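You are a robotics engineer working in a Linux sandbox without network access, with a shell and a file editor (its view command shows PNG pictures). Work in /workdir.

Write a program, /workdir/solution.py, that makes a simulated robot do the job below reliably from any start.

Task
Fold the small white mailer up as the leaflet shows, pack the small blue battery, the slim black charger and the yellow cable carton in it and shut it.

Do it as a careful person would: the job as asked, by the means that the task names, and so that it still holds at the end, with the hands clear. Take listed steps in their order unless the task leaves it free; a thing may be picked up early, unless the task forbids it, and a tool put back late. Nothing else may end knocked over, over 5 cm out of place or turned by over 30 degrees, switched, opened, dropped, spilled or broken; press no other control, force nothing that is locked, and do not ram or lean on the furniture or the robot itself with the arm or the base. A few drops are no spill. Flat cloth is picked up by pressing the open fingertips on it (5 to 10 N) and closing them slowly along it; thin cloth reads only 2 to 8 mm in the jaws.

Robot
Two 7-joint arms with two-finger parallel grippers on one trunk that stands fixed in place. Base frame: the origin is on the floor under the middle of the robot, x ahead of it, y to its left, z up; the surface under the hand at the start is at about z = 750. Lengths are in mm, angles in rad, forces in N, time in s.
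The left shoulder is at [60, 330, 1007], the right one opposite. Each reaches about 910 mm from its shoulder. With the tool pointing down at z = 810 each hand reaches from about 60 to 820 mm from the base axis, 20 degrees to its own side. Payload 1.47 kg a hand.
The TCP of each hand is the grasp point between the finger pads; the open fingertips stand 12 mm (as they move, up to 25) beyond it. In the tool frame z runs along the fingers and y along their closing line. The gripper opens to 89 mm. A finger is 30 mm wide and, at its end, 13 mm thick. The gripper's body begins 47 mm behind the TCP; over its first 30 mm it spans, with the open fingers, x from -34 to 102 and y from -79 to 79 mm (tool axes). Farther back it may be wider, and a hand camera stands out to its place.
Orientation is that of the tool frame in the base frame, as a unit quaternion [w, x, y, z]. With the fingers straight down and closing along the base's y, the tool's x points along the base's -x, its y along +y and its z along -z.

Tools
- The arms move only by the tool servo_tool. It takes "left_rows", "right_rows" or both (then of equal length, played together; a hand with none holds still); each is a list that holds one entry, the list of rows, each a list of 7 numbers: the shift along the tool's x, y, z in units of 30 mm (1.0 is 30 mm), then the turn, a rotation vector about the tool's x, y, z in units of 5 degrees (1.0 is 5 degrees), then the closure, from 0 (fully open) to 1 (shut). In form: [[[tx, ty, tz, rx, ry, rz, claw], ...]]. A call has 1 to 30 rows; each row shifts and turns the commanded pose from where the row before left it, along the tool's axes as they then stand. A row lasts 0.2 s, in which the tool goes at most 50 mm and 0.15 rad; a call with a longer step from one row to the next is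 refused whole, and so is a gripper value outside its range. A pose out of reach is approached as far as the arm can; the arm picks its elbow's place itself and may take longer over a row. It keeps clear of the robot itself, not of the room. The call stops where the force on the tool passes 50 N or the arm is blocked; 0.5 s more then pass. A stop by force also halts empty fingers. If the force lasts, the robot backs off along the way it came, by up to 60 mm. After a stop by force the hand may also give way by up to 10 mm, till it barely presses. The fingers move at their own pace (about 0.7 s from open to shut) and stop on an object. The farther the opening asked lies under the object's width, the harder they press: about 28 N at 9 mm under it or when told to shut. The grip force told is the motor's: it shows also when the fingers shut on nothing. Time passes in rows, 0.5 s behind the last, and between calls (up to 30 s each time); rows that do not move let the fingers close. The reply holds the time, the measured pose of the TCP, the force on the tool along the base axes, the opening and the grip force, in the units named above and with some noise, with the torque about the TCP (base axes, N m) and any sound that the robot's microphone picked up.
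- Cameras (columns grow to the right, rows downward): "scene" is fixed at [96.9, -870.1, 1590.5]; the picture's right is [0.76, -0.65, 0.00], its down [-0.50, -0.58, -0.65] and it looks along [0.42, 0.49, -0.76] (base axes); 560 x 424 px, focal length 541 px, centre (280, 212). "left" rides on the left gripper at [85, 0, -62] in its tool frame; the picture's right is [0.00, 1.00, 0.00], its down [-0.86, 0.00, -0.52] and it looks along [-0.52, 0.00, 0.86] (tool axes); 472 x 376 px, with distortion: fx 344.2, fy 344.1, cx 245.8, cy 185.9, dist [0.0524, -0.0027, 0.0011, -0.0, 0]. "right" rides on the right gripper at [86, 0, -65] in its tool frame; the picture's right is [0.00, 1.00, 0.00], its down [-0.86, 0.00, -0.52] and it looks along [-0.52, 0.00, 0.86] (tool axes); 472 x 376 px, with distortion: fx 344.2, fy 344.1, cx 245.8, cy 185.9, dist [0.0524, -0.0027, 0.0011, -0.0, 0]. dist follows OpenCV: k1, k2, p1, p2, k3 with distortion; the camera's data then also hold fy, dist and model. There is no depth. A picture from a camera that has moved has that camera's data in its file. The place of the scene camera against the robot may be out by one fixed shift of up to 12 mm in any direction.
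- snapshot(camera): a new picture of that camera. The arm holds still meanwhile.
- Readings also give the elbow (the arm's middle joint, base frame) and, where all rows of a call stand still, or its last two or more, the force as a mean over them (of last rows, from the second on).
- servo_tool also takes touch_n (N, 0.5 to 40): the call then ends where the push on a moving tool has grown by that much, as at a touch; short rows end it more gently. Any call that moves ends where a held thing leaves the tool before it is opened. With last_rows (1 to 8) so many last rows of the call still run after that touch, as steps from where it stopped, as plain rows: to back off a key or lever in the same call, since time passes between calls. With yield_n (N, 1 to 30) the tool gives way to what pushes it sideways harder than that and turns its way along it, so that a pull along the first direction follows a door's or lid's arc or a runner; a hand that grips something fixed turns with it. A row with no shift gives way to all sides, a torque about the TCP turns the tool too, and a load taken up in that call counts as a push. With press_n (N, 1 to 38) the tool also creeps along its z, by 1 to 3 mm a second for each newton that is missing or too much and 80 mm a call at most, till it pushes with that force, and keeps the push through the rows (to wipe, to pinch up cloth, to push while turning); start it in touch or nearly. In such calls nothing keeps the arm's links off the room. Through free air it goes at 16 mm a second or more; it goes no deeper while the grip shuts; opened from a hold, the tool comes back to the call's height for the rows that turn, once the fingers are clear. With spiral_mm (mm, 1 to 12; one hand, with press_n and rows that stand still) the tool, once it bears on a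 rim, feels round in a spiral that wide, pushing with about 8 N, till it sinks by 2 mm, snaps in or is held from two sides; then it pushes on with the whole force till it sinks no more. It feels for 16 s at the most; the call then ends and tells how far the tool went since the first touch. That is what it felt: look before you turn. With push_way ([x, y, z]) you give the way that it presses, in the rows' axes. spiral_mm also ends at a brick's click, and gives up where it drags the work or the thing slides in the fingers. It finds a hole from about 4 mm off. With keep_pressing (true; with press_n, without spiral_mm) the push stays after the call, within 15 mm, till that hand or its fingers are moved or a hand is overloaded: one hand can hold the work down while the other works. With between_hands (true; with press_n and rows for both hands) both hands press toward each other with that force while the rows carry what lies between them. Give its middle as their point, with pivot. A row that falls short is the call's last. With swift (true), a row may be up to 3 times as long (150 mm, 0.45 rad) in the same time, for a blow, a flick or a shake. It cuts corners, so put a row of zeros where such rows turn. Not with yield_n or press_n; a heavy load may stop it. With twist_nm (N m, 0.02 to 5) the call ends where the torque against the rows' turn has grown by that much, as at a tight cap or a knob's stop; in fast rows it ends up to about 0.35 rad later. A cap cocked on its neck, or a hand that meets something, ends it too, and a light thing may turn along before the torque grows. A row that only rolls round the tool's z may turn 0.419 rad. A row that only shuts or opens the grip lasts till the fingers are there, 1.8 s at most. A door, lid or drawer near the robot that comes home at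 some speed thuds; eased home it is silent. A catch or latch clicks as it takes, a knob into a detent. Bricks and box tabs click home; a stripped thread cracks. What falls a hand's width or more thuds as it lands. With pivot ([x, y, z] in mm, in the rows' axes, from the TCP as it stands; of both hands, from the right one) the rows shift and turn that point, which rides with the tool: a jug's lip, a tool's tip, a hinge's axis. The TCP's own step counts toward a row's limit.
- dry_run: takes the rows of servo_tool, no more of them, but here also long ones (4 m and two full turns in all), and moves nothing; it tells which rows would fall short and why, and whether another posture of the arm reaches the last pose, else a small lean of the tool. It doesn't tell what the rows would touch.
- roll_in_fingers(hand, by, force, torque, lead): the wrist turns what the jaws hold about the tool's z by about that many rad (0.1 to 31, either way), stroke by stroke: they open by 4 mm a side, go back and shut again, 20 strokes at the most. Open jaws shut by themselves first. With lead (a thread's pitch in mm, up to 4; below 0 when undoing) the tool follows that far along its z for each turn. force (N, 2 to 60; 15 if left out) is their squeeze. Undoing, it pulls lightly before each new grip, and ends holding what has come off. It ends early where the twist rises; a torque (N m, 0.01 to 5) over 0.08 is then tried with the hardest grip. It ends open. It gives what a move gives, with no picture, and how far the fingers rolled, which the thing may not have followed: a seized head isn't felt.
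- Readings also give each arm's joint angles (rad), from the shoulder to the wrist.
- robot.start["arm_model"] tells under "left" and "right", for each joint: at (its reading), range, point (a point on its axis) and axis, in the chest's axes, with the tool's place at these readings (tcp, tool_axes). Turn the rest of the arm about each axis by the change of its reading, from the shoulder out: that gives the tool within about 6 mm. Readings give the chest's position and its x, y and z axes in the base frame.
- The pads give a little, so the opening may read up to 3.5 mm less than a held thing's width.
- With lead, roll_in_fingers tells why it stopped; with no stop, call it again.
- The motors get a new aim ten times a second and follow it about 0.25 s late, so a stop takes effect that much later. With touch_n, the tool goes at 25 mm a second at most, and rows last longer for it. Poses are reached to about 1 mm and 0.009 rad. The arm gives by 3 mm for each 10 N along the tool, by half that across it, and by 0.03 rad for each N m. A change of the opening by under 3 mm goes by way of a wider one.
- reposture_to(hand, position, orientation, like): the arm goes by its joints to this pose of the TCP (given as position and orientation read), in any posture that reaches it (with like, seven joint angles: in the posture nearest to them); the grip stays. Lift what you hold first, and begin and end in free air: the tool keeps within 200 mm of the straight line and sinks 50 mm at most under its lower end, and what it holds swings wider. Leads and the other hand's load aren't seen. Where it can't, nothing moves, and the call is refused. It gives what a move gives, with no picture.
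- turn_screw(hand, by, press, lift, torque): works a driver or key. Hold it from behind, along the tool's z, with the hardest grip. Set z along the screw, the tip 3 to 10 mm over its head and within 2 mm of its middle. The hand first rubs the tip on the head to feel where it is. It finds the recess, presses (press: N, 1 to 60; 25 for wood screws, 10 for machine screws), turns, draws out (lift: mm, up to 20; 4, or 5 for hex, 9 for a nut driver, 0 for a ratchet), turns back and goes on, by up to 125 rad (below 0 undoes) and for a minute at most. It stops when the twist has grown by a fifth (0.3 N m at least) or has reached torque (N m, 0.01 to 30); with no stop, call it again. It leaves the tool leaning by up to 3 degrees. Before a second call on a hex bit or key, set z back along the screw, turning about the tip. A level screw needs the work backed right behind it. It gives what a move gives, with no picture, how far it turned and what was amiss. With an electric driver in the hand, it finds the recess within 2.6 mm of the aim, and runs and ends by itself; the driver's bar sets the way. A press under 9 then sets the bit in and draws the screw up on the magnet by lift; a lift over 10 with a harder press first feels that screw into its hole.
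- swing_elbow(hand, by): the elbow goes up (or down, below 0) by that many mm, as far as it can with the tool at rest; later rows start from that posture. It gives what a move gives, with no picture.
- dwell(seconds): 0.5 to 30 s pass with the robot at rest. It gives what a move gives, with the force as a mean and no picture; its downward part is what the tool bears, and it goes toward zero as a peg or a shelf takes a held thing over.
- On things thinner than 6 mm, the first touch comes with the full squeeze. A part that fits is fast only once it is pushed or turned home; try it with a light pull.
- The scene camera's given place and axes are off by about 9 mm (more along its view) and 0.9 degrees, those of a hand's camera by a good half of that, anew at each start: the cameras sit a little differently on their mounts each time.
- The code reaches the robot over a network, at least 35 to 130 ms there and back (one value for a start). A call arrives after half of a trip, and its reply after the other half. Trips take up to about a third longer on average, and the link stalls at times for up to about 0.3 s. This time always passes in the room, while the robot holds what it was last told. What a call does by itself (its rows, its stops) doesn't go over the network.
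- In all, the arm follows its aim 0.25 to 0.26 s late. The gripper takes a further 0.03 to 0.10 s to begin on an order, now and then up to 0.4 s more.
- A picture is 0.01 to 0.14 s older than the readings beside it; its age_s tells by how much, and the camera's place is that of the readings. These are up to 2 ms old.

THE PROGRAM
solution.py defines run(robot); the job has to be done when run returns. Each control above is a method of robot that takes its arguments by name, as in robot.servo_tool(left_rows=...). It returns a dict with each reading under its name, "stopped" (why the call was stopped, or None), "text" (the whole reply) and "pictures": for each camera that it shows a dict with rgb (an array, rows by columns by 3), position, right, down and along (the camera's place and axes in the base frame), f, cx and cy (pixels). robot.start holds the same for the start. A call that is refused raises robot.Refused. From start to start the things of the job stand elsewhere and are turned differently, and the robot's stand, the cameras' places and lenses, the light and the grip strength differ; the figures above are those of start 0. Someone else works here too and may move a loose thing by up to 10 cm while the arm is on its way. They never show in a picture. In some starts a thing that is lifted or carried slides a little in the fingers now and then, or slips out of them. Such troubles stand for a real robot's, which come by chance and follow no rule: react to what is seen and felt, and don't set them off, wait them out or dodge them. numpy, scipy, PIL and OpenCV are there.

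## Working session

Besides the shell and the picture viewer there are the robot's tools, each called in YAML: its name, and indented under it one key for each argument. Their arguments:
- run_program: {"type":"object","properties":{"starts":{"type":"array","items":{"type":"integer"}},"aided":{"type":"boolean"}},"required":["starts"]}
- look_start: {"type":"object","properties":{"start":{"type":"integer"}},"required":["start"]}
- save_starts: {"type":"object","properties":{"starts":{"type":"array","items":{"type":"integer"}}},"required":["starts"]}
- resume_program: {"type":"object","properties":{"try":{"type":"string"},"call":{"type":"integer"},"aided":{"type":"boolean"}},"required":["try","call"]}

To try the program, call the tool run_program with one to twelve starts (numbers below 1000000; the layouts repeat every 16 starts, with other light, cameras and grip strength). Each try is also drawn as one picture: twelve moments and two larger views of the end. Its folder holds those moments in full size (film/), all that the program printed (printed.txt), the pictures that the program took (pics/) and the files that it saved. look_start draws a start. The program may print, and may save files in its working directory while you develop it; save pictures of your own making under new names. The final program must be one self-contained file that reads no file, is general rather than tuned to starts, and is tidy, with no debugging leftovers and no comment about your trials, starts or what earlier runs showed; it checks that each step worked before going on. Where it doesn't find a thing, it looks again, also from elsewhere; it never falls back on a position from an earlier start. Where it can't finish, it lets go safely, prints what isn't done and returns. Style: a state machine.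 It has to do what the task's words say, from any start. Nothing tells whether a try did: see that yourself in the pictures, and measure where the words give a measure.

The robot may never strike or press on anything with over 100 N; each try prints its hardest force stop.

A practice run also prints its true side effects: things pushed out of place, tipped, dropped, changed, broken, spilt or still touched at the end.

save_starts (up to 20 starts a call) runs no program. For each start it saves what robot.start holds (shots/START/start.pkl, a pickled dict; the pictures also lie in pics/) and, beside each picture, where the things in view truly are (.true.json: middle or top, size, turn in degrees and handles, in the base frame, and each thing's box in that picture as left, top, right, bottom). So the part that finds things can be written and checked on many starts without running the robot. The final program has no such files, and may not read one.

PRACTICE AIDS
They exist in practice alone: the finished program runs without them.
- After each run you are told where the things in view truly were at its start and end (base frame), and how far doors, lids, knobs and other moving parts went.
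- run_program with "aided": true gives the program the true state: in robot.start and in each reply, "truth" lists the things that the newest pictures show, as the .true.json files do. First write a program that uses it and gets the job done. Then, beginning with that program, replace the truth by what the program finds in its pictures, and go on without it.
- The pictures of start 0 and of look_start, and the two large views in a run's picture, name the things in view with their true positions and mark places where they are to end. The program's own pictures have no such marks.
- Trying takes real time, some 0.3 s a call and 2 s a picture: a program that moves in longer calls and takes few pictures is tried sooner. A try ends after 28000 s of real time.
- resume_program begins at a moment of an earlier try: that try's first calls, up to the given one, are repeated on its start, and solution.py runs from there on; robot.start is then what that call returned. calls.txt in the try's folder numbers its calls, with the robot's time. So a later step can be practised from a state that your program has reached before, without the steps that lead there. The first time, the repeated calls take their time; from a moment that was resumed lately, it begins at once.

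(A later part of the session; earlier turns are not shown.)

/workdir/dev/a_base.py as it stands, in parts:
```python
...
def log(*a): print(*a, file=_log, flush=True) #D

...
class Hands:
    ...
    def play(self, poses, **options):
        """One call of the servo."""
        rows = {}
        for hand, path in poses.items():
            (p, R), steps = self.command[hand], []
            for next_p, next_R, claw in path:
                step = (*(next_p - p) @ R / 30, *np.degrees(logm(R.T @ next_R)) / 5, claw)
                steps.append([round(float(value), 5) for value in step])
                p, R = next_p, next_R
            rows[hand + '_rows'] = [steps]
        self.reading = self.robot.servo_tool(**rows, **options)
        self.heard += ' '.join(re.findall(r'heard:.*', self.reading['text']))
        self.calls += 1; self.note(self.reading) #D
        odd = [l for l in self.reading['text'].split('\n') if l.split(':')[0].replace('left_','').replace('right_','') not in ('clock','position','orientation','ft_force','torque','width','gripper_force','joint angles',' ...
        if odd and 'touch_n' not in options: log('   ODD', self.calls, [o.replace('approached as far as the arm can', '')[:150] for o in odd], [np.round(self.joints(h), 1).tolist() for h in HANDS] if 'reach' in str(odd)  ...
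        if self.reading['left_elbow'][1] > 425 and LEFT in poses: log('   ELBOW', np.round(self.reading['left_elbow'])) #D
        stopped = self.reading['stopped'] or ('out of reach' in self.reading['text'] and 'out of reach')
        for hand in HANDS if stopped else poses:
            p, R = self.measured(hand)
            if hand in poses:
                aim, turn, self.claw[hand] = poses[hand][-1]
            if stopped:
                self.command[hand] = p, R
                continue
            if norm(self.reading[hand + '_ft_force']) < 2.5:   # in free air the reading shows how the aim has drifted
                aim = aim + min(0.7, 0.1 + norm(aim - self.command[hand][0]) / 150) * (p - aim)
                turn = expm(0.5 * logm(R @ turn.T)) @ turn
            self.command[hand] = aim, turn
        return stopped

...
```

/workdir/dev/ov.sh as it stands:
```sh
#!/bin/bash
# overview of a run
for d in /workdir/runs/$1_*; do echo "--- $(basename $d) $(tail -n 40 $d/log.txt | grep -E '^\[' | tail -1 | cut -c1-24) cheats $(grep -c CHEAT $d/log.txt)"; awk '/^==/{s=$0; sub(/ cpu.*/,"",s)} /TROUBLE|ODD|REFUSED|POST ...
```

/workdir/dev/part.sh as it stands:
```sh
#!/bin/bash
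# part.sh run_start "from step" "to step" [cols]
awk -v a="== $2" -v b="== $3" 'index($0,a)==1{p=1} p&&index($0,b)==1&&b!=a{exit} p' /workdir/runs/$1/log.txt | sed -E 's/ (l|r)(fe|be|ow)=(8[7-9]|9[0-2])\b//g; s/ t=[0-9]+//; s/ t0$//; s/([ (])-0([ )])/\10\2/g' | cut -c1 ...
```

```bash
cd /workdir; dev/ov.sh 068; grep -h '^edge' runs/068_*/log.txt | cut -c1-150
```

```text
--- 068_start32 [270] released t=675 l(- cheats 0
fold the right side:TROUBLE the side wall was not in the fingers
fold the right side:   ODD 217 ['stopped in row 6 (right hand): the force on the tool passed its limit at 50 N (the readings are from after the stop); the commanded pose 
fold the right side:TROUBLE the arm stopped (stopped in row 6 (right hand): the force on the tool passed its limit at 50 N (the readings are from after the stop); the com
fold the right side:   ODD 235 ['stopped in row 6 (right hand): the force on the tool passed its limit at 50 N (the readings are from after the stop); the commanded pose 
fold the right side:TROUBLE the arm stopped (stopped in row 6 (right hand): the force on the tool passed its limit at 50 N (the readings are from after the stop); the com
fold the right side:   ODD 252 ['stopped in row 6 (right hand): the force on the tool passed its limit at 66 N (the readings are from after the stop); the commanded pose 
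fold the right side:TROUBLE the arm stopped (stopped in row 6 (right hand): the force on the tool passed its limit at 66 N (the readings are from after the stop); the com
fold the right side:   ODD 269 ['stopped in row 6 (right hand): the force on the tool passed its limit at 50 N (the readings are from after the stop); the commanded pose 
fold the right side:TROUBLE the arm stopped (stopped in row 6 (right hand): the force on the tool passed its limit at 50 N (the readings are from after the stop); the com
Not done: fold the right side, pack the charger, pack the cable carton, pack the battery, fold the l
--- 068_start33 [362] end t=754 l(-146 7 cheats 0
pack the battery:TROUBLE the small blue battery is not in the fingers
--- 068_start38 [332] end t=702 l(-150 8 cheats 0
find the mailer:   POSTURE [  27.   -4.    0.   88.   10.  114. -151.] [  39.   -4.  -12.   88.    9.  114. -150.]
--- 068_start39 [281] released t=626 r(5 cheats 0
fold the left side:TROUBLE the side wall was not in the fingers
fold the left side:TROUBLE the side wall was not in the fingers
fold the left side:TROUBLE the side wall was not in the fingers
fold the left side:TROUBLE the side wall was not in the fingers
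fold the left side:TROUBLE the side wall was not in the fingers
Not done: fold the left side, fold the right side, pack the charger, pack the cable carton, pack the
--- 068_start40 [336] end t=691 l(-146 5 cheats 0
--- 068_start41 [336] end t=701 l(-145 6 cheats 0
--- 068_start43 [362] trouble t=780 l(-1 cheats 0
pack the battery:TROUBLE something is in the way of the small blue battery
pack the battery:   POSTURE [  33.   19.    0.   82.   11.   96. -145.] [ 24.  15.  -1.  91.   2.  69. -15.]
pack the battery:TROUBLE something is in the way of the small blue battery
pack the battery:TROUBLE something is in the way of the small blue battery
pack the battery:TROUBLE something is in the way of the small blue battery
Not done: pack the battery, fold the left wing, fold the right wing, fold the flap, shut the lid
--- 068_start44 [345] end t=690 l(-146 7 cheats 0
--- 068_start46 [206] released t=394 r(4 cheats 0
fold the left side:   ODD 138 ['the left forearm leant on something, up to 165 N', 'hardest press of base, trunk or arm so far: 164 N', 'stopped in row 1 (left hand): th
fold the left side:   ELBOW [ -74.  478. 1227.]
fold the left side:TROUBLE the arm stopped (stopped in row 1 (left hand): the arm was blocked (forearm on something outside); the commanded pose is now the measured one)
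fold the left side:   ODD 139 ['hardest press of base, trunk or arm so far: 164 N'] 
fold the left side:   ODD 140 ['hardest press of base, trunk or arm so far: 164 N'] 
fold the left side:   ELBOW [ -76.  478. 1228.]
fold the left side:   ODD 142 ['hardest press of base, trunk or arm so far: 164 N'] 
fold the left side:   ODD 143 ['hardest press of base, trunk or arm so far: 164 N'] 
fold the left side:   ODD 144 ['hardest press of base, trunk or arm so far: 164 N'] 
fold the left side:   ODD 145 ['hardest press of base, trunk or arm so far: 164 N'] 
fold the left side:   ODD 146 ['hardest press of base, trunk or arm so far: 164 N'] 
fold the left side:   ODD 148 ['hardest press of base, trunk or arm so far: 164 N'] 
fold the left side:   ODD 150 ['hardest press of base, trunk or arm so far: 164 N'] 
fold the left side:   ODD 151 ['hardest press of base, trunk or arm so far: 164 N'] 
fold the left side:   ODD 152 ['hardest press of base, trunk or arm so far: 164 N'] 
fold the left side:   ODD 153 ['hardest press of base, trunk or arm so far: 164 N'] 
fold the left side:   ODD 155 ['the left forearm leant on something, up to 50 N', 'hardest press of base, trunk or arm so far: 164 N', 'stopped in row 1 (left hand): the
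fold the left side:   ELBOW [ -79.  477. 1225.]
fold the left side:TROUBLE the arm stopped (stopped in row 1 (left hand): the arm was blocked (forearm on something outside); the commanded pose is now the measured one)
fold the left side:   ODD 156 ['hardest press of base, trunk or arm so far: 164 N'] 
fold the left side:   ODD 157 ['hardest press of base, trunk or arm so far: 164 N'] 
fold the left side:   ELBOW [ -85.  478. 1223.]
fold the left side:   ODD 159 ['hardest press of base, trunk or arm so far: 164 N'] 
fold the left side:   ODD 160 ['hardest press of base, trunk or arm so far: 164 N'] 
fold the left side:   ODD 161 ['hardest press of base, trunk or arm so far: 164 N'] 
fold the left side:   ODD 162 ['hardest press of base, trunk or arm so far: 164 N'] 
fold the left side:   ODD 163 ['hardest press of base, trunk or arm so far: 164 N'] 
fold the left side:   ODD 165 ['hardest press of base, trunk or arm so far: 164 N'] 
fold the left side:   ODD 167 ['hardest press of base, trunk or arm so far: 164 N'] 
fold the left side:   ODD 168 ['hardest press of base, trunk or arm so far: 164 N'] 
fold the left side:   ODD 169 ['hardest press of base, trunk or arm so far: 164 N'] 
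fold the left side:   ODD 170 ['hardest press of base, trunk or arm so far: 164 N'] 
fold the left side:   ODD 172 ['hardest press of base, trunk or arm so far: 164 N', "stopped in row 2 (left hand): the arm was blocked (arm near the robot's body); the c
fold the left side:TROUBLE the arm stopped (stopped in row 2 (left hand): the arm was blocked (arm near the robot's body); the commanded pose is now the measured one)
fold the left side:   ODD 173 ['hardest press of base, trunk or arm so far: 164 N'] 
fold the left side:   ODD 174 ['hardest press of base, trunk or arm so far: 164 N'] 
fold the left side:   ODD 175 ['hardest press of base, trunk or arm so far: 164 N'] 
fold the left side:   ODD 176 ['hardest press of base, trunk or arm so far: 164 N'] 
fold the left side:   ODD 177 ['hardest press of base, trunk or arm so far: 164 N'] 
fold the left side:   ODD 178 ['hardest press of base, trunk or arm so far: 164 N'] 
fold the left side:   ODD 179 ['hardest press of base, trunk or arm so far: 164 N'] 
fold the left side:   ODD 181 ['hardest press of base, trunk or arm so far: 164 N'] 
fold the left side:   ODD 183 ['hardest press of base, trunk or arm so far: 164 N'] 
fold the left side:   ODD 184 ['hardest press of base, trunk or arm so far: 164 N'] 
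fold the left side:   ODD 185 ['hardest press of base, trunk or arm so far: 164 N'] 
fold the left side:   ODD 186 ['hardest press of base, trunk or arm so far: 164 N'] 
fold the left side:   ODD 188 ['the left forearm leant on something, up to 43 N', 'hardest press of base, trunk or arm so far: 164 N', 'stopped in row 1 (left hand): the
fold the left side:   ELBOW [ -91.  491. 1214.]
fold the left side:TROUBLE the arm stopped (stopped in row 1 (left hand): the arm was blocked (forearm on something outside); the commanded pose is now the measured one)
fold the left side:   ODD 189 ['the left forearm leant on something, up to 24 N', 'hardest press of base, trunk or arm so far: 164 N'] 
fold the left side:   ODD 190 ['the left forearm leant on something, up to 13 N', 'hardest press of base, trunk or arm so far: 164 N'] 
fold the left side:   ELBOW [ -92.  489. 1211.]
fold the left side:   ODD 192 ['hardest press of base, trunk or arm so far: 164 N'] 
fold the left side:   ODD 193 ['hardest press of base, trunk or arm so far: 164 N'] 
fold the left side:   ODD 194 ['hardest press of base, trunk or arm so far: 164 N'] 
fold the left side:   ODD 195 ['hardest press of base, trunk or arm so far: 164 N'] 
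fold the left side:   ODD 196 ['hardest press of base, trunk or arm so far: 164 N'] 
fold the left side:   ODD 198 ['hardest press of base, trunk or arm so far: 164 N'] 
fold the left side:   ODD 200 ['hardest press of base, trunk or arm so far: 164 N'] 
fold the left side:   ODD 201 ['hardest press of base, trunk or arm so far: 164 N'] 
fold the left side:   ODD 202 ['hardest press of base, trunk or arm so far: 164 N'] 
fold the left side:   ODD 203 ['hardest press of base, trunk or arm so far: 164 N'] 
fold the left side:   ODD 205 ['the left forearm leant on something, up to 36 N', 'hardest press of base, trunk or arm so far: 164 N', 'stopped in row 1 (left hand): the
fold the left side:   ELBOW [ -92.  489. 1208.]
fold the left side:TROUBLE the arm stopped (stopped in row 1 (left hand): the arm was blocked (forearm on something outside); the commanded pose is now the measured one)
fold the left side:   ODD 206 ['the left forearm leant on something, up to 17 N', 'hardest press of base, trunk or arm so far: 164 N'] 
fold the left side:   ODD 207 ['the left forearm leant on something, up to 9 N', 'hardest press of base, trunk or arm so far: 164 N'] 
fold the left side:   ELBOW [ -94.  489. 1209.]
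fold the left side:   ODD 209 ['hardest press of base, trunk or arm so far: 164 N'] 
fold the left side:   ODD 210 ['hardest press of base, trunk or arm so far: 164 N'] 
fold the left side:   ODD 211 ['hardest press of base, trunk or arm so far: 164 N'] 
Not done: fold the left side, fold the right side, pack the charger, pack the cable carton, pack the
--- 068_start47 [351] trouble t=736 l(-2 cheats 0
find the mailer:   POSTURE [  75.   12.  -77.  104.   12.   76. -184.] [ 110.  -39.  -83.  102.  -38.   87. -147.]
fold the left side:   ODD 146 ['the left forearm leant on something, up to 58 N', 'hardest press of base, trunk or arm so far: 58 N', 'stopped in row 7 (left hand): the 
fold the left side:   ELBOW [   2.  547. 1204.]
fold the left side:TROUBLE the arm stopped (stopped in row 7 (left hand): the arm was blocked (forearm on something outside); the commanded pose is now the measured one)
fold the left side:   ODD 147 ['hardest press of base, trunk or arm so far: 58 N'] 
fold the left side:   ODD 148 ['hardest press of base, trunk or arm so far: 58 N'] 
fold the left side:   ELBOW [-1.000e+00  5.430e+02  1.205e+03]
fold the left side:   REFUSED it found no way there; nothing moved
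fold the left side:   ODD 149 ['hardest press of base, trunk or arm so far: 58 N'] 
fold the left side:   ELBOW [-113.  482. 1198.]
fold the left side:   ODD 152 ['hardest press of base, trunk or arm so far: 58 N'] 
fold the left side:   ODD 153 ['hardest press of base, trunk or arm so far: 58 N'] 
fold the left side:   ODD 154 ['hardest press of base, trunk or arm so far: 58 N'] 
fold the left side:   ODD 155 ['hardest press of base, trunk or arm so far: 58 N'] 
fold the left side:   ODD 157 ['hardest press of base, trunk or arm so far: 58 N'] 
fold the left side:   ODD 159 ['hardest press of base, trunk or arm so far: 58 N'] 
fold the left side:   ODD 160 ['hardest press of base, trunk or arm so far: 58 N'] 
fold the left side:   ODD 161 ['hardest press of base, trunk or arm so far: 58 N'] 
fold the left side:   ODD 162 ['hardest press of base, trunk or arm so far: 58 N'] 
fold the left side:   ODD 163 ['hardest press of base, trunk or arm so far: 58 N'] 
fold the left side:   ODD 165 ['hardest press of base, trunk or arm so far: 58 N'] 
fold the left side:   ODD 166 ['hardest press of base, trunk or arm so far: 58 N'] 
fold the left side:   ODD 167 ['hardest press of base, trunk or arm so far: 58 N'] 
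fold the left side:   ODD 168 ['hardest press of base, trunk or arm so far: 58 N'] 
fold the left side:   ODD 169 ['hardest press of base, trunk or arm so far: 58 N'] 
fold the left side:   ODD 170 ['hardest press of base, trunk or arm so far: 58 N'] 
fold the left side:   ODD 171 ['hardest press of base, trunk or arm so far: 58 N'] 
fold the left side:   ODD 172 ['hardest press of base, trunk or arm so far: 58 N'] 
fold the left side:   ODD 173 ['hardest press of base, trunk or arm so far: 58 N'] 
fold the left side:   ODD 174 ['hardest press of base, trunk or arm so far: 58 N'] 
fold the left side:   ODD 175 ['hardest press of base, trunk or arm so far: 58 N'] 
fold the left side:   ODD 176 ['hardest press of base, trunk or arm so far: 58 N'] 
fold the left side:   ODD 177 ['hardest press of base, trunk or arm so far: 58 N'] 
fold the left side:   ODD 178 ['hardest press of base, trunk or arm so far: 58 N'] 
fold the left side:   ODD 179 ['hardest press of base, trunk or arm so far: 58 N'] 
fold the left side:   ODD 180 ['hardest press of base, trunk or arm so far: 58 N'] 
fold the left side:   ODD 181 ['hardest press of base, trunk or arm so far: 58 N'] 
fold the left side:   ODD 182 ['hardest press of base, trunk or arm so far: 58 N'] 
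fold the left side:   ODD 183 ['hardest press of base, trunk or arm so far: 58 N'] 
fold the left side:   ODD 184 ['heard: click', 'hardest press of base, trunk or arm so far: 58 N'] 
fold the left side:   ODD 185 ['hardest press of base, trunk or arm so far: 58 N'] 
fold the left side:   ODD 186 ['hardest press of base, trunk or arm so far: 58 N'] 
fold the left side:   ODD 187 ['hardest press of base, trunk or arm so far: 58 N'] 
fold the left side:   ODD 188 ['hardest press of base, trunk or arm so far: 58 N'] 
fold the left side:   ODD 189 ['hardest press of base, trunk or arm so far: 58 N'] 
fold the left side:   ODD 190 ['hardest press of base, trunk or arm so far: 58 N'] 
fold the right side:   ODD 191 ['hardest press of base, trunk or arm so far: 58 N'] 
fold the right side:   ODD 192 ['hardest press of base, trunk or arm so far: 58 N'] 
fold the right side:   ODD 197 ['hardest press of base, trunk or arm so far: 58 N'] 
fold the right side:   ODD 199 ['hardest press of base, trunk or arm so far: 58 N'] 
fold the right side:   ODD 201 ['hardest press of base, trunk or arm so far: 58 N'] 
fold the right side:   ODD 203 ['hardest press of base, trunk or arm so far: 58 N'] 
fold the right side:   ODD 204 ['hardest press of base, trunk or arm so far: 58 N'] 
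fold the right side:   ODD 205 ['hardest press of base, trunk or arm so far: 58 N'] 
fold the right side:   ODD 206 ['hardest press of base, trunk or arm so far: 58 N'] 
fold the right side:   ODD 208 ['hardest press of base, trunk or arm so far: 58 N'] 
fold the right side:   ODD 209 ['hardest press of base, trunk or arm so far: 58 N'] 
fold the right side:   ODD 210 ['hardest press of base, trunk or arm so far: 58 N'] 
fold the right side:   ODD 211 ['hardest press of base, trunk or arm so far: 58 N'] 
fold the right side:   ODD 212 ['hardest press of base, trunk or arm so far: 58 N'] 
fold the right side:   ODD 213 ['hardest press of base, trunk or arm so far: 58 N'] 
fold the right side:   ODD 214 ['hardest press of base, trunk or arm so far: 58 N'] 
fold the right side:   ODD 215 ['hardest press of base, trunk or arm so far: 58 N'] 
fold the right side:   ODD 216 ['hardest press of base, trunk or arm so far: 58 N'] 
fold the right side:   ODD 217 ['hardest press of base, trunk or arm so far: 58 N'] 
fold the right side:   ODD 218 ['hardest press of base, trunk or arm so far: 58 N'] 
fold the right side:   ODD 219 ['hardest press of base, trunk or arm so far: 58 N'] 
fold the right side:   ODD 220 ['hardest press of base, trunk or arm so far: 58 N'] 
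fold the right side:   ODD 221 ['heard: click', 'hardest press of base, trunk or arm so far: 58 N'] 
fold the right side:   ODD 222 ['hardest press of base, trunk or arm so far: 58 N'] 
fold the right side:   ODD 223 ['hardest press of base, trunk or arm so far: 58 N'] 
fold the right side:   ODD 224 ['hardest press of base, trunk or arm so far: 58 N'] 
fold the right side:   ODD 225 ['hardest press of base, trunk or arm so far: 58 N'] 
fold the right side:   ODD 226 ['hardest press of base, trunk or arm so far: 58 N'] 
fold the right side:   ODD 227 ['hardest press of base, trunk or arm so far: 58 N'] 
fold the right side:   ODD 228 ['hardest press of base, trunk or arm so far: 58 N'] 
pack the charger:   ODD 229 ['hardest press of base, trunk or arm so far: 58 N'] 
pack the charger:   ODD 230 ['hardest press of base, trunk or arm so far: 58 N'] 
pack the charger:   ODD 231 ['hardest press of base, trunk or arm so far: 58 N'] 
pack the charger:   ODD 234 ['hardest press of base, trunk or arm so far: 58 N'] 
pack the charger:   ODD 235 ['hardest press of base, trunk or arm so far: 58 N'] 
pack the charger:   ODD 236 ['hardest press of base, trunk or arm so far: 58 N'] 
pack the charger:   ODD 239 ['hardest press of base, trunk or arm so far: 58 N'] 
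pack the charger:   ODD 240 ['hardest press of base, trunk or arm so far: 58 N'] 
pack the charger:   ODD 242 ['hardest press of base, trunk or arm so far: 58 N'] 
pack the charger:   ODD 243 ['hardest press of base, trunk or arm so far: 58 N'] 
pack the charger:   ODD 245 ['hardest press of base, trunk or arm so far: 58 N'] 
pack the charger:   ODD 246 ['hardest press of base, trunk or arm so far: 58 N'] 
pack the charger:   ODD 247 ['hardest press of base, trunk or arm so far: 58 N'] 
pack the charger:   ODD 248 ['hardest press of base, trunk or arm so far: 58 N'] 
pack the charger:   ODD 249 ['hardest press of base, trunk or arm so far: 58 N'] 
pack the charger:   ODD 251 ['hardest press of base, trunk or arm so far: 58 N'] 
pack the charger:   ODD 253 ['hardest press of base, trunk or arm so far: 58 N'] 
pack the charger:   ODD 254 ['hardest press of base, trunk or arm so far: 58 N'] 
pack the charger:   ODD 255 ['hardest press of base, trunk or arm so far: 58 N'] 
pack the charger:   ODD 257 ['hardest press of base, trunk or arm so far: 58 N'] 
pack the charger:   ODD 259 ['hardest press of base, trunk or arm so far: 58 N'] 
pack the charger:   ODD 260 ['hardest press of base, trunk or arm so far: 58 N'] 
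pack the cable carton:   ODD 262 ['hardest press of base, trunk or arm so far: 58 N'] 
pack the cable carton:   ODD 263 ['hardest press of base, trunk or arm so far: 58 N'] 
pack the cable carton:   ODD 265 ['hardest press of base, trunk or arm so far: 58 N'] 
pack the cable carton:   ODD 267 ['hardest press of base, trunk or arm so far: 58 N'] 
pack the cable carton:   ODD 268 ['hardest press of base, trunk or arm so far: 58 N'] 
pack the cable carton:   ODD 270 ['hardest press of base, trunk or arm so far: 58 N'] 
pack the cable carton:   ODD 271 ['hardest press of base, trunk or arm so far: 58 N'] 
pack the cable carton:   ODD 272 ['hardest press of base, trunk or arm so far: 58 N'] 
pack the cable carton:   ODD 273 ['hardest press of base, trunk or arm so far: 58 N'] 
pack the cable carton:   ODD 274 ['hardest press of base, trunk or arm so far: 58 N'] 
pack the cable carton:   ODD 276 ['hardest press of base, trunk or arm so far: 58 N'] 
pack the cable carton:   ODD 278 ['hardest press of base, trunk or arm so far: 58 N'] 
pack the cable carton:   ODD 279 ['hardest press of base, trunk or arm so far: 58 N'] 
pack the cable carton:   ODD 282 ['hardest press of base, trunk or arm so far: 58 N'] 
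pack the cable carton:   ODD 284 ['hardest press of base, trunk or arm so far: 58 N'] 
pack the cable carton:   ODD 285 ['hardest press of base, trunk or arm so far: 58 N'] 
pack the battery:   ODD 287 ['hardest press of base, trunk or arm so far: 58 N'] 
pack the battery:   ODD 288 ['hardest press of base, trunk or arm so far: 58 N'] 
pack the battery:   ODD 290 ['hardest press of base, trunk or arm so far: 58 N'] 
pack the battery:TROUBLE the small blue battery is not where it was
pack the battery:   ODD 292 ['hardest press of base, trunk or arm so far: 58 N'] 
pack the battery:   ODD 293 ['hardest press of base, trunk or arm so far: 58 N'] 
pack the battery:   ODD 294 ['hardest press of base, trunk or arm so far: 58 N'] 
pack the battery:   ODD 295 ['hardest press of base, trunk or arm so far: 58 N'] 
pack the battery:   ODD 297 ['hardest press of base, trunk or arm so far: 58 N'] 
pack the battery:   ODD 298 ['hardest press of base, trunk or arm so far: 58 N'] 
pack the battery:   ODD 299 ['hardest press of base, trunk or arm so far: 58 N'] 
pack the battery:   ODD 302 ['hardest press of base, trunk or arm so far: 58 N'] 
pack the battery:   ODD 303 ['hardest press of base, trunk or arm so far: 58 N'] 
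pack the battery:   ODD 305 ['hardest press of base, trunk or arm so far: 58 N'] 
pack the battery:TROUBLE the small blue battery is not where it was
pack the battery:   ODD 307 ['hardest press of base, trunk or arm so far: 58 N'] 
pack the battery:   ODD 308 ['hardest press of base, trunk or arm so far: 58 N'] 
pack the battery:   ODD 309 ['hardest press of base, trunk or arm so far: 58 N'] 
pack the battery:   ODD 310 ['hardest press of base, trunk or arm so far: 58 N'] 
pack the battery:   ODD 312 ['hardest press of base, trunk or arm so far: 58 N'] 
pack the battery:   ODD 313 ['hardest press of base, trunk or arm so far: 58 N'] 
pack the battery:   ODD 314 ['hardest press of base, trunk or arm so far: 58 N'] 
pack the battery:   ODD 317 ['hardest press of base, trunk or arm so far: 58 N'] 
pack the battery:   ODD 318 ['hardest press of base, trunk or arm so far: 58 N'] 
pack the battery:   ODD 320 ['hardest press of base, trunk or arm so far: 58 N'] 
pack the battery:TROUBLE the small blue battery is not where it was
pack the battery:   ODD 322 ['hardest press of base, trunk or arm so far: 58 N'] 
pack the battery:   ODD 323 ['hardest press of base, trunk or arm so far: 58 N'] 
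pack the battery:   ODD 324 ['hardest press of base, trunk or arm so far: 58 N'] 
pack the battery:   ODD 325 ['hardest press of base, trunk or arm so far: 58 N'] 
pack the battery:   ODD 327 ['hardest press of base, trunk or arm so far: 58 N'] 
pack the battery:   ODD 328 ['hardest press of base, trunk or arm so far: 58 N'] 
pack the battery:   ODD 329 ['hardest press of base, trunk or arm so far: 58 N'] 
pack the battery:   ODD 332 ['hardest press of base, trunk or arm so far: 58 N'] 
pack the battery:   ODD 333 ['hardest press of base, trunk or arm so far: 58 N'] 
pack the battery:   ODD 335 ['hardest press of base, trunk or arm so far: 58 N'] 
pack the battery:TROUBLE the small blue battery is not where it was
pack the battery:   ODD 337 ['hardest press of base, trunk or arm so far: 58 N'] 
pack the battery:   ODD 338 ['hardest press of base, trunk or arm so far: 58 N'] 
pack the battery:   ODD 339 ['hardest press of base, trunk or arm so far: 58 N'] 
pack the battery:   ODD 340 ['hardest press of base, trunk or arm so far: 58 N'] 
pack the battery:   ODD 342 ['hardest press of base, trunk or arm so far: 58 N'] 
pack the battery:   ODD 343 ['hardest press of base, trunk or arm so far: 58 N'] 
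pack the battery:   ODD 344 ['hardest press of base, trunk or arm so far: 58 N'] 
pack the battery:   ODD 347 ['hardest press of base, trunk or arm so far: 58 N'] 
pack the battery:   ODD 348 ['hardest press of base, trunk or arm so far: 58 N'] 
pack the battery:   ODD 350 ['hardest press of base, trunk or arm so far: 58 N'] 
pack the battery:TROUBLE the small blue battery is not where it was
pack the battery:   ODD 352 ['hardest press of base, trunk or arm so far: 58 N'] 
pack the battery:   ODD 353 ['hardest press of base, trunk or arm so far: 58 N'] 
Not done: pack the battery, fold the left wing, fold the right wing, fold the flap, shut the lid
edge 280.0 {'left': [-0.3, -3.5, -9.8, 2.3, -0.2, 3.6], 'right': [2.8, 1.5, 5.4, 0.3, -1.2, 1.6]}
edge 380.0 {'left': [3.9, -4.6, 9.8, -0.9, 0.5, 1.6], 'right': [1.2, 0.4, -0.5, -1.1, 0.3, 0.8]}
edge 378.0 {'left': [1.2, 1.4, -2.9, -1.3, 3.2, -1.5], 'right': [3.6, -2.0, -13.6, -1.6, 3.4, 1.3]}
edge 228.0 {'left': [-2.6, -1.0, 8.9, -2.7, -0.2, -0.9], 'right': [-2.2, -8.8, 3.2, -2.0, -2.5, -1.5]}
edge 332.0 {'left': [2.8, -0.9, 15.3, -5.0, -1.5, -2.0], 'right': [-0.8, -1.5, 10.0, -1.9, 0.5, 3.3]}
edge 380.0 {'left': [-1.1, 1.6, 3.7, -2.4, 0.7, 0.1], 'right': [-0.5, -2.0, 5.0, -0.9, -0.3, -1.0]}
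edge 380.0 {'left': [1.5, -3.5, 1.9, -1.7, -2.3, -2.1], 'right': [-5.2, -1.6, 10.6, -1.8, -0.1, 1.1]}
edge 332.0 {'left': [-4.0, 1.7, 13.0, -4.1, -0.5, -1.8], 'right': [-2.5, -5.7, 2.2, -3.3, 5.1, -2.7]}
edge 278.0 {'left': [0.6, -2.1, 3.6, -1.9, 0.9, -1.4], 'right': [-0.3, -4.4, 5.4, 0.3, -1.7, -0.6]}
edge 280.0 {'left': [-4.4, -0.1, -0.3, -1.8, -2.7, -0.9], 'right': [-0.4, 1.3, 5.9, -2.6, 0.0, -2.6]}
```

```bash
cd /workdir; dev/part.sh 068_start32 "fold the right side" "zzz" 230 | head -60; echo; dev/part.sh 068_start39 "fold the left side" "zzz" 230 | head -30
```

```text
== fold the right side cpu 42
[161] released r(51 -60 100)F(-1 0 1)w41.4 fw=86 liw=86 lwt=93 rfe=97 M(-1 1 1) y0
   [169] look share 0.88 moved (-1.1 0.9 0.5) at [341.0, -33.0, 270.0] {'front': 89, 'back': 87, 'lid': 1, 'tipped': 0} err (-0.2 0.2 0.4)
[172] pinched l(-50 -52 8)F(0 0 0)w2.9 bw=86 fw=86 liw=86 lwt=93 rfe=97 M(1 0 2) y-0
[175] held l(-50 -52 8)F(-4 -3 16)w2.9 r(182 -39 189)F(0 0 1) bw=86 fw=86 liw=86 lwt=93 rfe=97 M(2 0 2) y-0
   [176] look share 0.90 moved (-2.0 1.2 0.5) at [342.0, -30.0, 271.0] {'front': 85, 'back': 86, 'lid': 2, 'tipped': 0} err (-3.5 1.4 0.8)
[177] aloft l(-51 -54 16)F(0 1 0)w2.9 r(253 -20 17)F(0 -1 1) bw=86 fw=86 liw=86 lwt=93 rfe=97 M(0 -2 19) y-0 t10
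[179] lifted l(-49 -53 9)F(-1 -1 0)w2.9 r(195 -21 42)F(2 1 0) bw=86 fw=86 liw=86 lwt=93 rfe=97 riw=6 row=24 rwt=7 M(3 -1 2) y-0
[181] raised l(-48 -52 7)F(2 3 10)w2.9 r(91 -20 95)F(1 0 -1) fw=85 liw=86 lwt=93 rfe=97 riw=7 rwt=8 M(3 -1 2) y-0
[182] turned l(-48 -52 7)F(-1 0 16)w2.9 r(97 -12 98)F(1 0 0) fw=85 liw=86 lwt=93 rfe=97 riw=6 rwt=8 M(3 -1 2) y-0
[183] opened l(-49 -52 7)F(1 0 10)w2.9 r(78 -18 75)F(0 1 4)w48.0 fw=85 liw=86 lwt=93 rfe=97 riw=8 row=80 rwt=71 M(2 -1 1) y-0
[184] over l(-49 -52 7)F(0 -1 15)w2.9 r(65 -11 44)F(0 -1 5)w50.5 fw=85 liw=86 lwt=93 rbe=101 rfe=100 riw=29 rwt=87 M(2 -1 1) y-0
[185] low l(-49 -52 7)F(-2 -1 16)w2.9 r(67 -10 20)F(3 -6 27)w47.8 fw=85 liw=86 lwt=93 rbe=95 rfe=95 riw=51 rwt=95 M(2 -1 1) y-0
[187] squeezed l(-48 -52 5)F(4 3 5)w3.3 r(77 -7 21)F(-3 -6 37)w30.9 fw=85 liw=86 lwt=93 riw=67 rwt=95 M(2 0 1) y1 t0 tabl(80.6 0.2) tabr(61.9 3.4)
[188] sq eased l(-47 -52 5)F(6 3 2)w3.3 r(75 -6 21)F(-10 -7 34)w29.9 fw=85 liw=86 lwt=93 riw=66 rwt=96 M(3 0 2) y1 t0 tabl(80.6 0.2) tabr(61.5 3.4)
[190] squeezed l(-46 -52 5)F(8 4 1)w3.3 r(76 -6 21)F(-9 -6 33)w29.9 fw=85 liw=86 lwt=93 riw=66 rwt=96 M(4 -1 2) y1 t0 tabl(80.7 0.2) tabr(61.4 3.5)
[191] sq eased l(-47 -53 5)F(6 2 2)w3.3 r(75 -5 22)F(-11 -4 33)w29.9 fw=86 liw=86 lwt=93 riw=66 rwt=96 M(3 -1 2) y-0 t0 tabl(80.6 0.2) tabr(61.5 3.4)
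[193] squeezed l(-47 -53 4)F(7 3 2)w2.8 r(76 -5 22)F(-9 -4 32)w29.9 fw=86 liw=86 lwt=93 riw=65 rwt=96 M(4 -2 1) y-0 t0 tabl(80.6 0.2) tabr(61.4 3.5)
[194] sq eased l(-48 -53 4)F(6 2 2)w2.8 r(75 -5 21)F(-11 -4 33)w29.9 fw=86 liw=86 lwt=93 riw=66 rwt=96 M(4 -2 2) y-0 t0 tabl(80.7 0.2) tabr(61.5 3.4)
TROUBLE the side wall was not in the fingers
[196] trouble l(-50 -54 4)F(-3 -3 14)w2.8 r(72 -5 97)F(1 0 0)w30.3 fw=86 liw=86 lwt=93 riw=38 rwt=57 M(1 -3 2) y-0
[197] released l(-50 -60 99)F(0 1 0)w41.4 fw=86 liw=86 lwt=93 riw=38 row=51 rwt=57 M(2 0 1) y-0
== fold the right side cpu 45
   [208] look share 0.84 moved (1.4 -0.3 -0.7) at [337.0, -28.0, 270.0] {'front': 86, 'back': 86, 'lid': 1, 'tipped': 0} err (-0.1 -0.7 -0.3)
[211] pinched l(-50 -51 9)F(0 -0 1)w2.7 bw=86 fw=86 liw=86 lwt=93 M(1 1 2) y0
[214] held l(-50 -52 8)F(3 0 8)w2.7 r(183 -38 190)F(0 -0 1) bw=86 fw=86 liw=86 lwt=93 M(1 0 2) y0 t1
   [215] look share 0.85 moved (-1.3 1.6 0.6) at [339.0, -26.0, 270.0] {'front': 86, 'back': 87, 'lid': 2, 'tipped': 0} err (-2.2 1.9 0.3)
   ODD 217 ['stopped in row 6 (right hand): the force on the tool passed its limit at 50 N (the readings are from after the stop); the commanded pose is now the me'] 
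TROUBLE the arm stopped (stopped in row 6 (right hand): the force on the tool passed its limit at 50 N (the readings are from after the stop); the commanded pose is now the measured one)
[217] trouble l(-52 -52 8)F(-2 0 3)w2.7 r(80 -8 55)F(4 -2 10)w38.9 fw=86 liw=87 lwt=93 rbe=116 rfe=115 riw=37 row=47 rwt=82 M(-2 1 2) y0
[218] released l(-49 -61 100)F(0 0 -0)w41.9 bw=86 fw=86 lwt=93 rbe=115 rfe=115 riw=37 row=47 rwt=82 M(2 0 1) y0
== fold the right side cpu 48
   [225] look share 0.89 moved (0.3 0.4 0.2) at [338.0, -22.0, 270.0] {'front': 86, 'back': 87, 'lid': 1, 'tipped': 0} err (-1.5 -0.1 -0.1)
[228] pinched l(-50 -51 8)F(0 0 0)w2.8 bw=86 fw=86 liw=87 lwt=93 rfe=97 riw=38 M(2 1 2) y0
[232] held l(-50 -53 8)F(-2 -1 15)w2.8 r(182 -38 189)F(0 0 0) bw=86 fw=86 liw=87 lwt=93 rfe=97 riw=38 M(1 0 2) y0
   [233] look share 0.86 moved (-0.5 1.3 0.4) at [353.0, -34.0, -90.0] {'front': 86, 'back': 87, 'lid': 2, 'tipped': 0} err (-1.6 1.7 0.4)
   ODD 235 ['stopped in row 6 (right hand): the force on the tool passed its limit at 50 N (the readings are from after the stop); the commanded pose is now the me'] 
TROUBLE the arm stopped (stopped in row 6 (right hand): the force on the tool passed its limit at 50 N (the readings are from after the stop); the commanded pose is now the measured one)
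[235] trouble l(-53 -53 7)F(-3 -1 1)w3.0 r(82 -9 55)F(3 -2 8)w38.1 fw=86 liw=87 lwt=92 rbe=123 rfe=121 riw=40 row=40 rwt=83 M(-1 0 2) y0
[236] released l(-49 -60 101)F(1 0 0)w41.8 fw=86 liw=87 lwt=92 rbe=122 rfe=120 riw=40 row=41 rwt=82 M(0 1 1) y0
== fold the right side cpu 51
   [243] look share 0.89 moved (-0.6 0.6 0.0) at [351.0, -31.0, -90.0] {'front': 88, 'back': 87, 'lid': 2, 'tipped': 0} err (-0.9 -0.6 0.0)
[246] pinched l(-50 -52 8)F(0 0 0)w3.2 bw=87 fw=86 liw=87 lwt=92 rfe=97 M(1 1 2) y-0
[249] held l(-50 -53 7)F(0 0 9)w3.2 r(184 -38 189)F(1 -1 0) bw=87 fw=86 liw=87 lwt=92 rfe=97 M(0 0 2) y-0
   [250] look share 0.87 moved (-1.2 1.3 0.7) at [352.0, -29.0, -89.0] {'front': 86, 'back': 88, 'lid': 2, 'tipped': 0} err (-1.6 1.4 0.7)
   ODD 252 ['stopped in row 6 (right hand): the force on the tool passed its limit at 66 N (the readings are from after the stop); the commanded pose is now the me'] 
TROUBLE the arm stopped (stopped in row 6 (right hand): the force on the tool passed its limit at 66 N (the readings are from after the stop); the commanded pose is now the measured one)
[252] trouble l(-53 -53 7)F(-6 -2 11)w3.3 r(81 -8 54)F(4 0 7)w38.1 fw=86 liw=87 lwt=92 rbe=111 rfe=110 riw=40 row=43 rwt=81 M(-3 0 1) y1
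[253] released l(-49 -60 99)F(0 -1 0)w41.3 fw=86 liw=87 lwt=92 rbe=111 rfe=110 riw=40 row=43 rwt=81 M(0 1 1) y1
== fold the right side cpu 54
   [260] look share 0.80 moved (-1.1 2.3 1.5) at [353.0, -24.0, -88.0] {'front': 88, 'back': 87, 'lid': 2, 'tipped': 0} err (-1.2 1.8 0.6)
[263] pinched l(-51 -52 9)F(0 0 -0)w2.7 bw=87 fw=86 liw=87 lwt=92 rfe=97 M(0 0 2) y-1
[266] held l(-51 -52 8)F(-1 -2 7)w2.7 r(182 -38 189)F(0 0 0) bw=87 fw=86 liw=87 lwt=92 rfe=97 M(0 -1 2) y-1
   [267] look share 0.88 moved (-2.2 1.3 0.4) at [352.0, -19.0, -88.0] {'front': 87, 'back': 88, 'lid': 2, 'tipped': 0} err (-1.8 2.2 1.0)
   ODD 269 ['stopped in row 6 (right hand): the force on the tool passed its limit at 50 N (the readings are from after the stop); the commanded pose is now the me'] 
TROUBLE the arm stopped (stopped in row 6 (right hand): the force on the tool passed its limit at 50 N (the readings are from after the stop); the commanded pose is now the measured one)
[269] trouble l(-53 -52 8)F(-4 0 1)w3.2 r(82 -9 55)F(4 -1 8)w38.1 fw=86 liw=87 lwt=92 rbe=120 rfe=117 riw=40 row=40 rwt=83 M(-2 1 2) y0
[270] released l(-49 -61 98)F(1 1 0)w42.0 fw=86 liw=87 lwt=92 rbe=120 rfe=116 riw=40 row=40 rwt=83 M(1 1 1) y0

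== fold the left side cpu 40
[133] held l(-183 -38 189)F(0 -1 1) r(49 -52 8)F(0 1 16)w3.2 bw=66 fw=85 lfe=96 rfe=96 M(-1 -1 2) y0
   [134] look share 0.94 moved (-0.7 0.7 0.8) at [347.0, 93.0, 271.0] {'front': 87, 'back': 67, 'lid': -1, 'tipped': 0} err (0.8 1.9 0.5)
[136] stood l(-169 91 106)F(0 0 0) r(50 -52 8)F(0 1 14)w3.2 bw=89 fw=85 lfe=96 rfe=96 M(-1 -1 2) y0
[137] aloft l(-254 -17 19)F(0 0 0) r(52 -53 15)F(0 1 1)w2.7 bw=86 fw=82 lfe=96 rfe=96 M(5 0 5) y-1 t4
[139] lifted l(-195 -19 41)F(0 -1 0) r(50 -52 9)F(-1 1 1)w2.9 bw=85 fw=86 lfe=96 rfe=96 M(2 0 2) y-1
[141] raised l(-92 -19 95)F(0 0 0) r(50 -52 8)F(-1 -2 14)w2.9 bw=85 fw=86 lfe=96 rfe=96 M(2 0 2) y-1
[142] turned l(-96 -12 98)F(0 -1 0) r(50 -52 8)F(0 -2 15)w2.9 bw=85 fw=86 lfe=96 rfe=96 M(2 0 2) y-1
[143] opened l(-77 -19 72)F(0 1 0)w47.9 r(50 -52 8)F(0 -2 13)w2.9 bw=85 fw=86 lfe=96 rfe=96 M(2 0 2) y-1
[144] over l(-67 -12 42)F(0 1 1)w47.9 r(50 -52 8)F(-2 -2 12)w2.9 bw=85 fw=86 lfe=96 rfe=96 M(2 1 2) y-1
[145] low l(-69 -12 9)F(0 0 0)w41.0 r(50 -52 8)F(0 -2 14)w2.9 bw=85 fw=86 lfe=96 rfe=96 M(2 1 2) y-1
[147] squeezed l(-83 -12 7)F(4 -1 0)w3.3 r(50 -51 8)F(-2 0 13)w2.9 bw=85 fw=86 rfe=96 M(2 1 2) y-1
[148] sq eased l(-85 -11 5)F(0 0 0)w10.0 r(50 -51 8)F(-1 -2 13)w2.9 bw=85 fw=86 rfe=96 M(2 1 2) y-1
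[150] squeezed l(-84 -12 7)F(2 -3 5)w3.1 r(50 -51 8)F(-1 0 11)w2.9 bw=85 fw=86 rfe=96 M(2 1 1) y-1
[151] sq eased l(-85 -12 5)F(0 0 0)w10.1 r(50 -51 8)F(-1 -1 12)w2.9 bw=85 fw=86 rfe=96 M(2 1 2) y-1
[153] squeezed l(-84 -12 7)F(2 -2 2)w3.0 r(50 -51 8)F(-2 -1 12)w2.9 bw=85 fw=86 rfe=96 M(2 1 1) y-1
[154] sq eased l(-85 -12 6)F(0 0 0)w15.0 r(50 -51 8)F(-1 -1 13)w2.9 bw=85 fw=85 rfe=96 M(2 1 2) y-1
TROUBLE the side wall was not in the fingers
[156] trouble l(-80 -12 85)F(0 1 0)w29.8 r(50 -51 8)F(-1 1 11)w2.9 bw=85 fw=85 rfe=96 M(2 1 1) y-1
[157] released r(50 -61 99)F(-1 0 -0)w42.6 bw=85 fw=73 rfe=96 M(3 0 1) y0
== fold the left side cpu 42
   [164] look share 0.88 moved (2.8 -2.8 -0.0) at [344.0, 91.0, 271.0] {'front': 76, 'back': 85, 'lid': 2, 'tipped': 0} err (-0.6 -2.6 -0.3)
[167] pinched r(51 -52 9)F(0 -1 3)w2.8 bw=84 fw=86 rfe=96 M(1 1 1) y0
[170] held l(-183 -37 189)F(0 -0 -1) r(51 -52 9)F(2 0 14)w3.0 bw=84 fw=85 rfe=96 M(1 0 2) y0
   [171] look share 0.88 moved (2.5 1.0 0.2) at [346.0, 88.0, 271.0] {'front': 88, 'back': 84, 'lid': 2, 'tipped': 0} err (1.8 0.6 -0.1)
[175] squeezed l(-86 -12 8)F(-1 2 2)w3.6 r(48 -52 9)F(1 0 14)w2.8 bw=84 fw=86 rfe=96 M(-3 0 1) y0
[176] sq eased l(-86 -12 6)F(0 0 -0)w10.0 r(48 -52 9)F(2 0 15)w2.8 bw=84 fw=85 rfe=96 M(-3 0 2) y0
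[178] squeezed l(-87 -12 7)F(-6 1 3)w3.1 r(48 -52 9)F(1 0 15)w3.3 bw=84 fw=85 rfe=96 M(-3 0 2) y0
[179] sq eased l(-85 -12 6)F(0 -0 0)w9.5 r(48 -52 9)F(2 0 14)w3.3 bw=84 fw=85 rfe=96 M(-3 0 2) y0
[181] squeezed l(-85 -12 7)F(-3 -1 4)w4.0 r(48 -52 9)F(1 0 16)w3.1 bw=84 fw=86 lfe=93 rfe=96 M(-3 0 1) y0
```

```bash
cd /workdir; sed -i "s/'stops so far' not in l/'so far' not in l/" dev/a_base.py; cat > dev/ov.sh <<'E'
#!/bin/bash
# overview of a run
for d in /workdir/runs/$1_*; do echo "--- $(basename $d) $(tail -n 40 $d/log.txt | grep -E '^\[' | tail -1 | cut -c1-24)"; awk '/^==/{s=$0; sub(/ cpu.*/,"",s)} /TROUBLE|ODD|REFUSED|POSTURE|ELBOW/{ if ($0 !~ /heard: click.\] *$/ && $0 !~ /held thing/ && $0 !~ /ODD [0-9]+ ..hardest/) print substr(s,4) ":" substr($0,1,130)}' $d/log.txt | head -${2:-8}; grep -E "Not done|Error" $d/printed.txt | cut -c1-60; done
E
grep -v hardest runs/068_start46/log.txt > /tmp/l46; awk '/== fold the left ears/{p=1} p' /tmp/l46 | head -24 | cut -c1-150; echo; sed -n '132,139p' runs/068_start46/calls.txt | cut -c1-200;  grep -v 'hardest' runs/068_start47/log.txt | awk '/== fold the left side/{p=1} p' | head -14 | cut -c1-150
```

```text
== fold the left ears cpu 35
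[105] released t=221 l(-40 -62 97)F(0 1 -0)w42.1 bw=72 fw=78 rbe=92 rfe=97 M(2 -0 1) y-0 t0
   [117] look share 0.97 moved (1.4 -2.1 0.1) at [343.0, -41.0, 271.0] {'front': 79, 'back': 71, 'lid': 3, 'tipped': 0} err (-0.2 -1.9 0.2)
[120] pinched t=247 r(50 -51 9)F(0 -1 3)w2.7 bw=73 fw=86 rbe=92 rfe=97 M(0 1 2) y-0 t0
[123] held t=250 l(-183 -37 190)F(-0 1 1) r(50 -52 9)F(0 -1 16)w3.0 bw=73 fw=86 rbe=92 rfe=97 M(-0 -0 2) y-0 t0
   [124] look share 0.92 moved (1.6 2.2 0.6) at [346.0, -43.0, 272.0] {'front': 86, 'back': 75, 'lid': -2, 'tipped': 0} err (2.0 2.6 0.8)
[126] round 4.1 t=258 l(-64 -37 27)F(-3 4 -1) r(49 -53 9)F(2 -1 16)w3.2 bw=73 fw=85 lbe=-19 lfe=172 rbe=92 rfe=97 M(-2 -1 2) y1 t0
[127] rest t=260 l(-146 -21 26)F(-1 0 0) r(49 -52 9)F(2 -2 17)w3.2 bw=73 fw=86 lbe=-19 lfe=91 rbe=92 rfe=97 M(-2 -0 2) y1 t0
[127] ear t=260 bw=73 fw=86 lbe=-19 lfe=91 rbe=92 rfe=97 M(-2 -0 2) y1 t0
[129] round 2.7 t=267 l(-53 47 26)F(-1 -3 1) r(49 -51 8)F(-0 1 12)w3.2 bw=59 fw=85 lbe=172 lfe=91 rbe=92 rfe=97 M(0 2 1) y-1 t0
[130] rest t=269 l(-144 18 26)F(-0 1 0) r(49 -51 8)F(1 0 11)w2.5 fw=86 lbe=91 lfe=91 rbe=92 rfe=97 M(-1 1 1) y-0 t0
[130] ear t=269 fw=86 lbe=91 lfe=91 rbe=92 rfe=97 M(-1 1 1) y-0 t0
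[132] round 2.5 t=274 l(-62 -38 26)F(-2 3 0) r(49 -53 7)F(0 -1 12)w3.3 bw=66 fw=86 lbe=91 lfe=172 rbe=92 rfe=97 M(-2 -2 2) y1 t0
[133] rest t=277 l(-145 -20 26)F(0 -0 -1) r(49 -53 7)F(0 0 11)w2.6 bw=66 fw=86 lbe=91 lfe=96 rbe=92 rfe=97 M(-1 -1 2) y-0 t0
== fold the left side cpu 38
[136] held t=281 l(-181 -37 190)F(0 1 0) r(49 -53 7)F(-0 1 12)w3.1 bw=66 fw=85 lbe=91 lfe=96 rbe=91 rfe=97 M(-1 -1 2) y-0 t0
   [137] look share 0.91 moved (-0.2 0.6 0.4) at [344.0, -43.0, 272.0] {'front': 82, 'back': 67, 'lid': 0, 'tipped': 0} err (0.5 1.9 0.6)
   ELBOW [ -74.  478. 1227.]
TROUBLE the arm stopped (stopped in row 1 (left hand): the arm was blocked (forearm on something outside); the commanded pose is now the measured one)
[138] trouble t=287 l(-188 -40 172)F(1 0 0) r(47 -53 7)F(-0 -0 0)w2.6 bw=68 fw=85 lbe=91 lfe=96 rbe=91 rfe=96 M(-3 -1 2) y1 t0
[139] released t=289 r(50 -60 99)F(0 1 0)w42.3 bw=68 fw=78 lfe=96 rbe=91 rfe=96 M(-0 0 1) y-0 t0
   ELBOW [ -76.  478. 1228.]
== fold the left side cpu 39
   [147] look share 0.95 moved (-1.0 -1.8 0.3) at [341.0, -40.0, 271.0] {'front': 79, 'back': 68, 'lid': 2, 'tipped': 0} err (-0.6 -1.9 0.5)

132 274.4 s servo_tool
133 276.9 s servo_tool
134 277.8 s servo_tool
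135 278.8 s servo_tool
136 281.0 s servo_tool
137 281.0 s snapshot
138 286.6 s servo_tool
139 289.2 s servo_tool
== fold the left side cpu 40
[138] held t=293 l(-183 -37 190)F(-1 1 -1) r(49 -52 7)F(-1 -1 15)w2.7 bw=65 fw=85 lbe=91 lfe=97 rbe=92 rfe=97 M(-1 0 2) y-0 t0
   [139] look share 0.91 moved (-0.4 0.3 -0.1) at [342.0, 5.0, 271.0] {'front': 86, 'back': 67, 'lid': 2, 'tipped': 0} err (0.7 0.2 0.0)
[141] stood t=299 l(-170 90 106)F(0 0 1) r(49 -52 7)F(1 -0 14)w2.7 bw=87 fw=85 lbe=91 lfe=97 rbe=92 rfe=97 M(-1 0 2) y-0 t0
[142] aloft t=302 l(-255 -18 17)F(-1 -0 1) r(52 -52 14)F(0 -0 0)w2.7 bw=85 fw=86 lfe=97 rbe=92 rfe=97 row=8 M(1 -1 18) y-0 t10
[144] lifted t=304 l(-195 -20 42)F(-0 0 -1) r(51 -52 7)F(0 -0 1)w2.7 bw=84 fw=86 lbe=91 lfe=97 liw=6 low=23 lwt=7 rbe=92 rfe=97 M(-1 0 2) y-0 t0
   ELBOW [   2.  547. 1204.]
TROUBLE the arm stopped (stopped in row 7 (left hand): the arm was blocked (forearm on something outside); the commanded pose is now the measured one)
[146] trouble t=310 l(-145 -18 86)F(-1 -1 0) r(49 -52 7)F(-0 1 -0)w2.7 bw=84 fw=85 lbe=91 lfe=97 liw=5 low=62 lwt=5 rbe=92 rfe=97 M(-2 0 2) y-0 t0
[147] released t=313 r(51 -61 99)F(1 0 -0)w42.1 bw=83 fw=80 lbe=91 lfe=97 liw=3 low=42 lwt=3 rbe=92 rfe=97 M(28 -3 12) y3 t7
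   ELBOW [-1.000e+00  5.430e+02  1.205e+03]
   REFUSED it found no way there; nothing moved
   ELBOW [-113.  482. 1198.]
== fold the left side cpu 42
```

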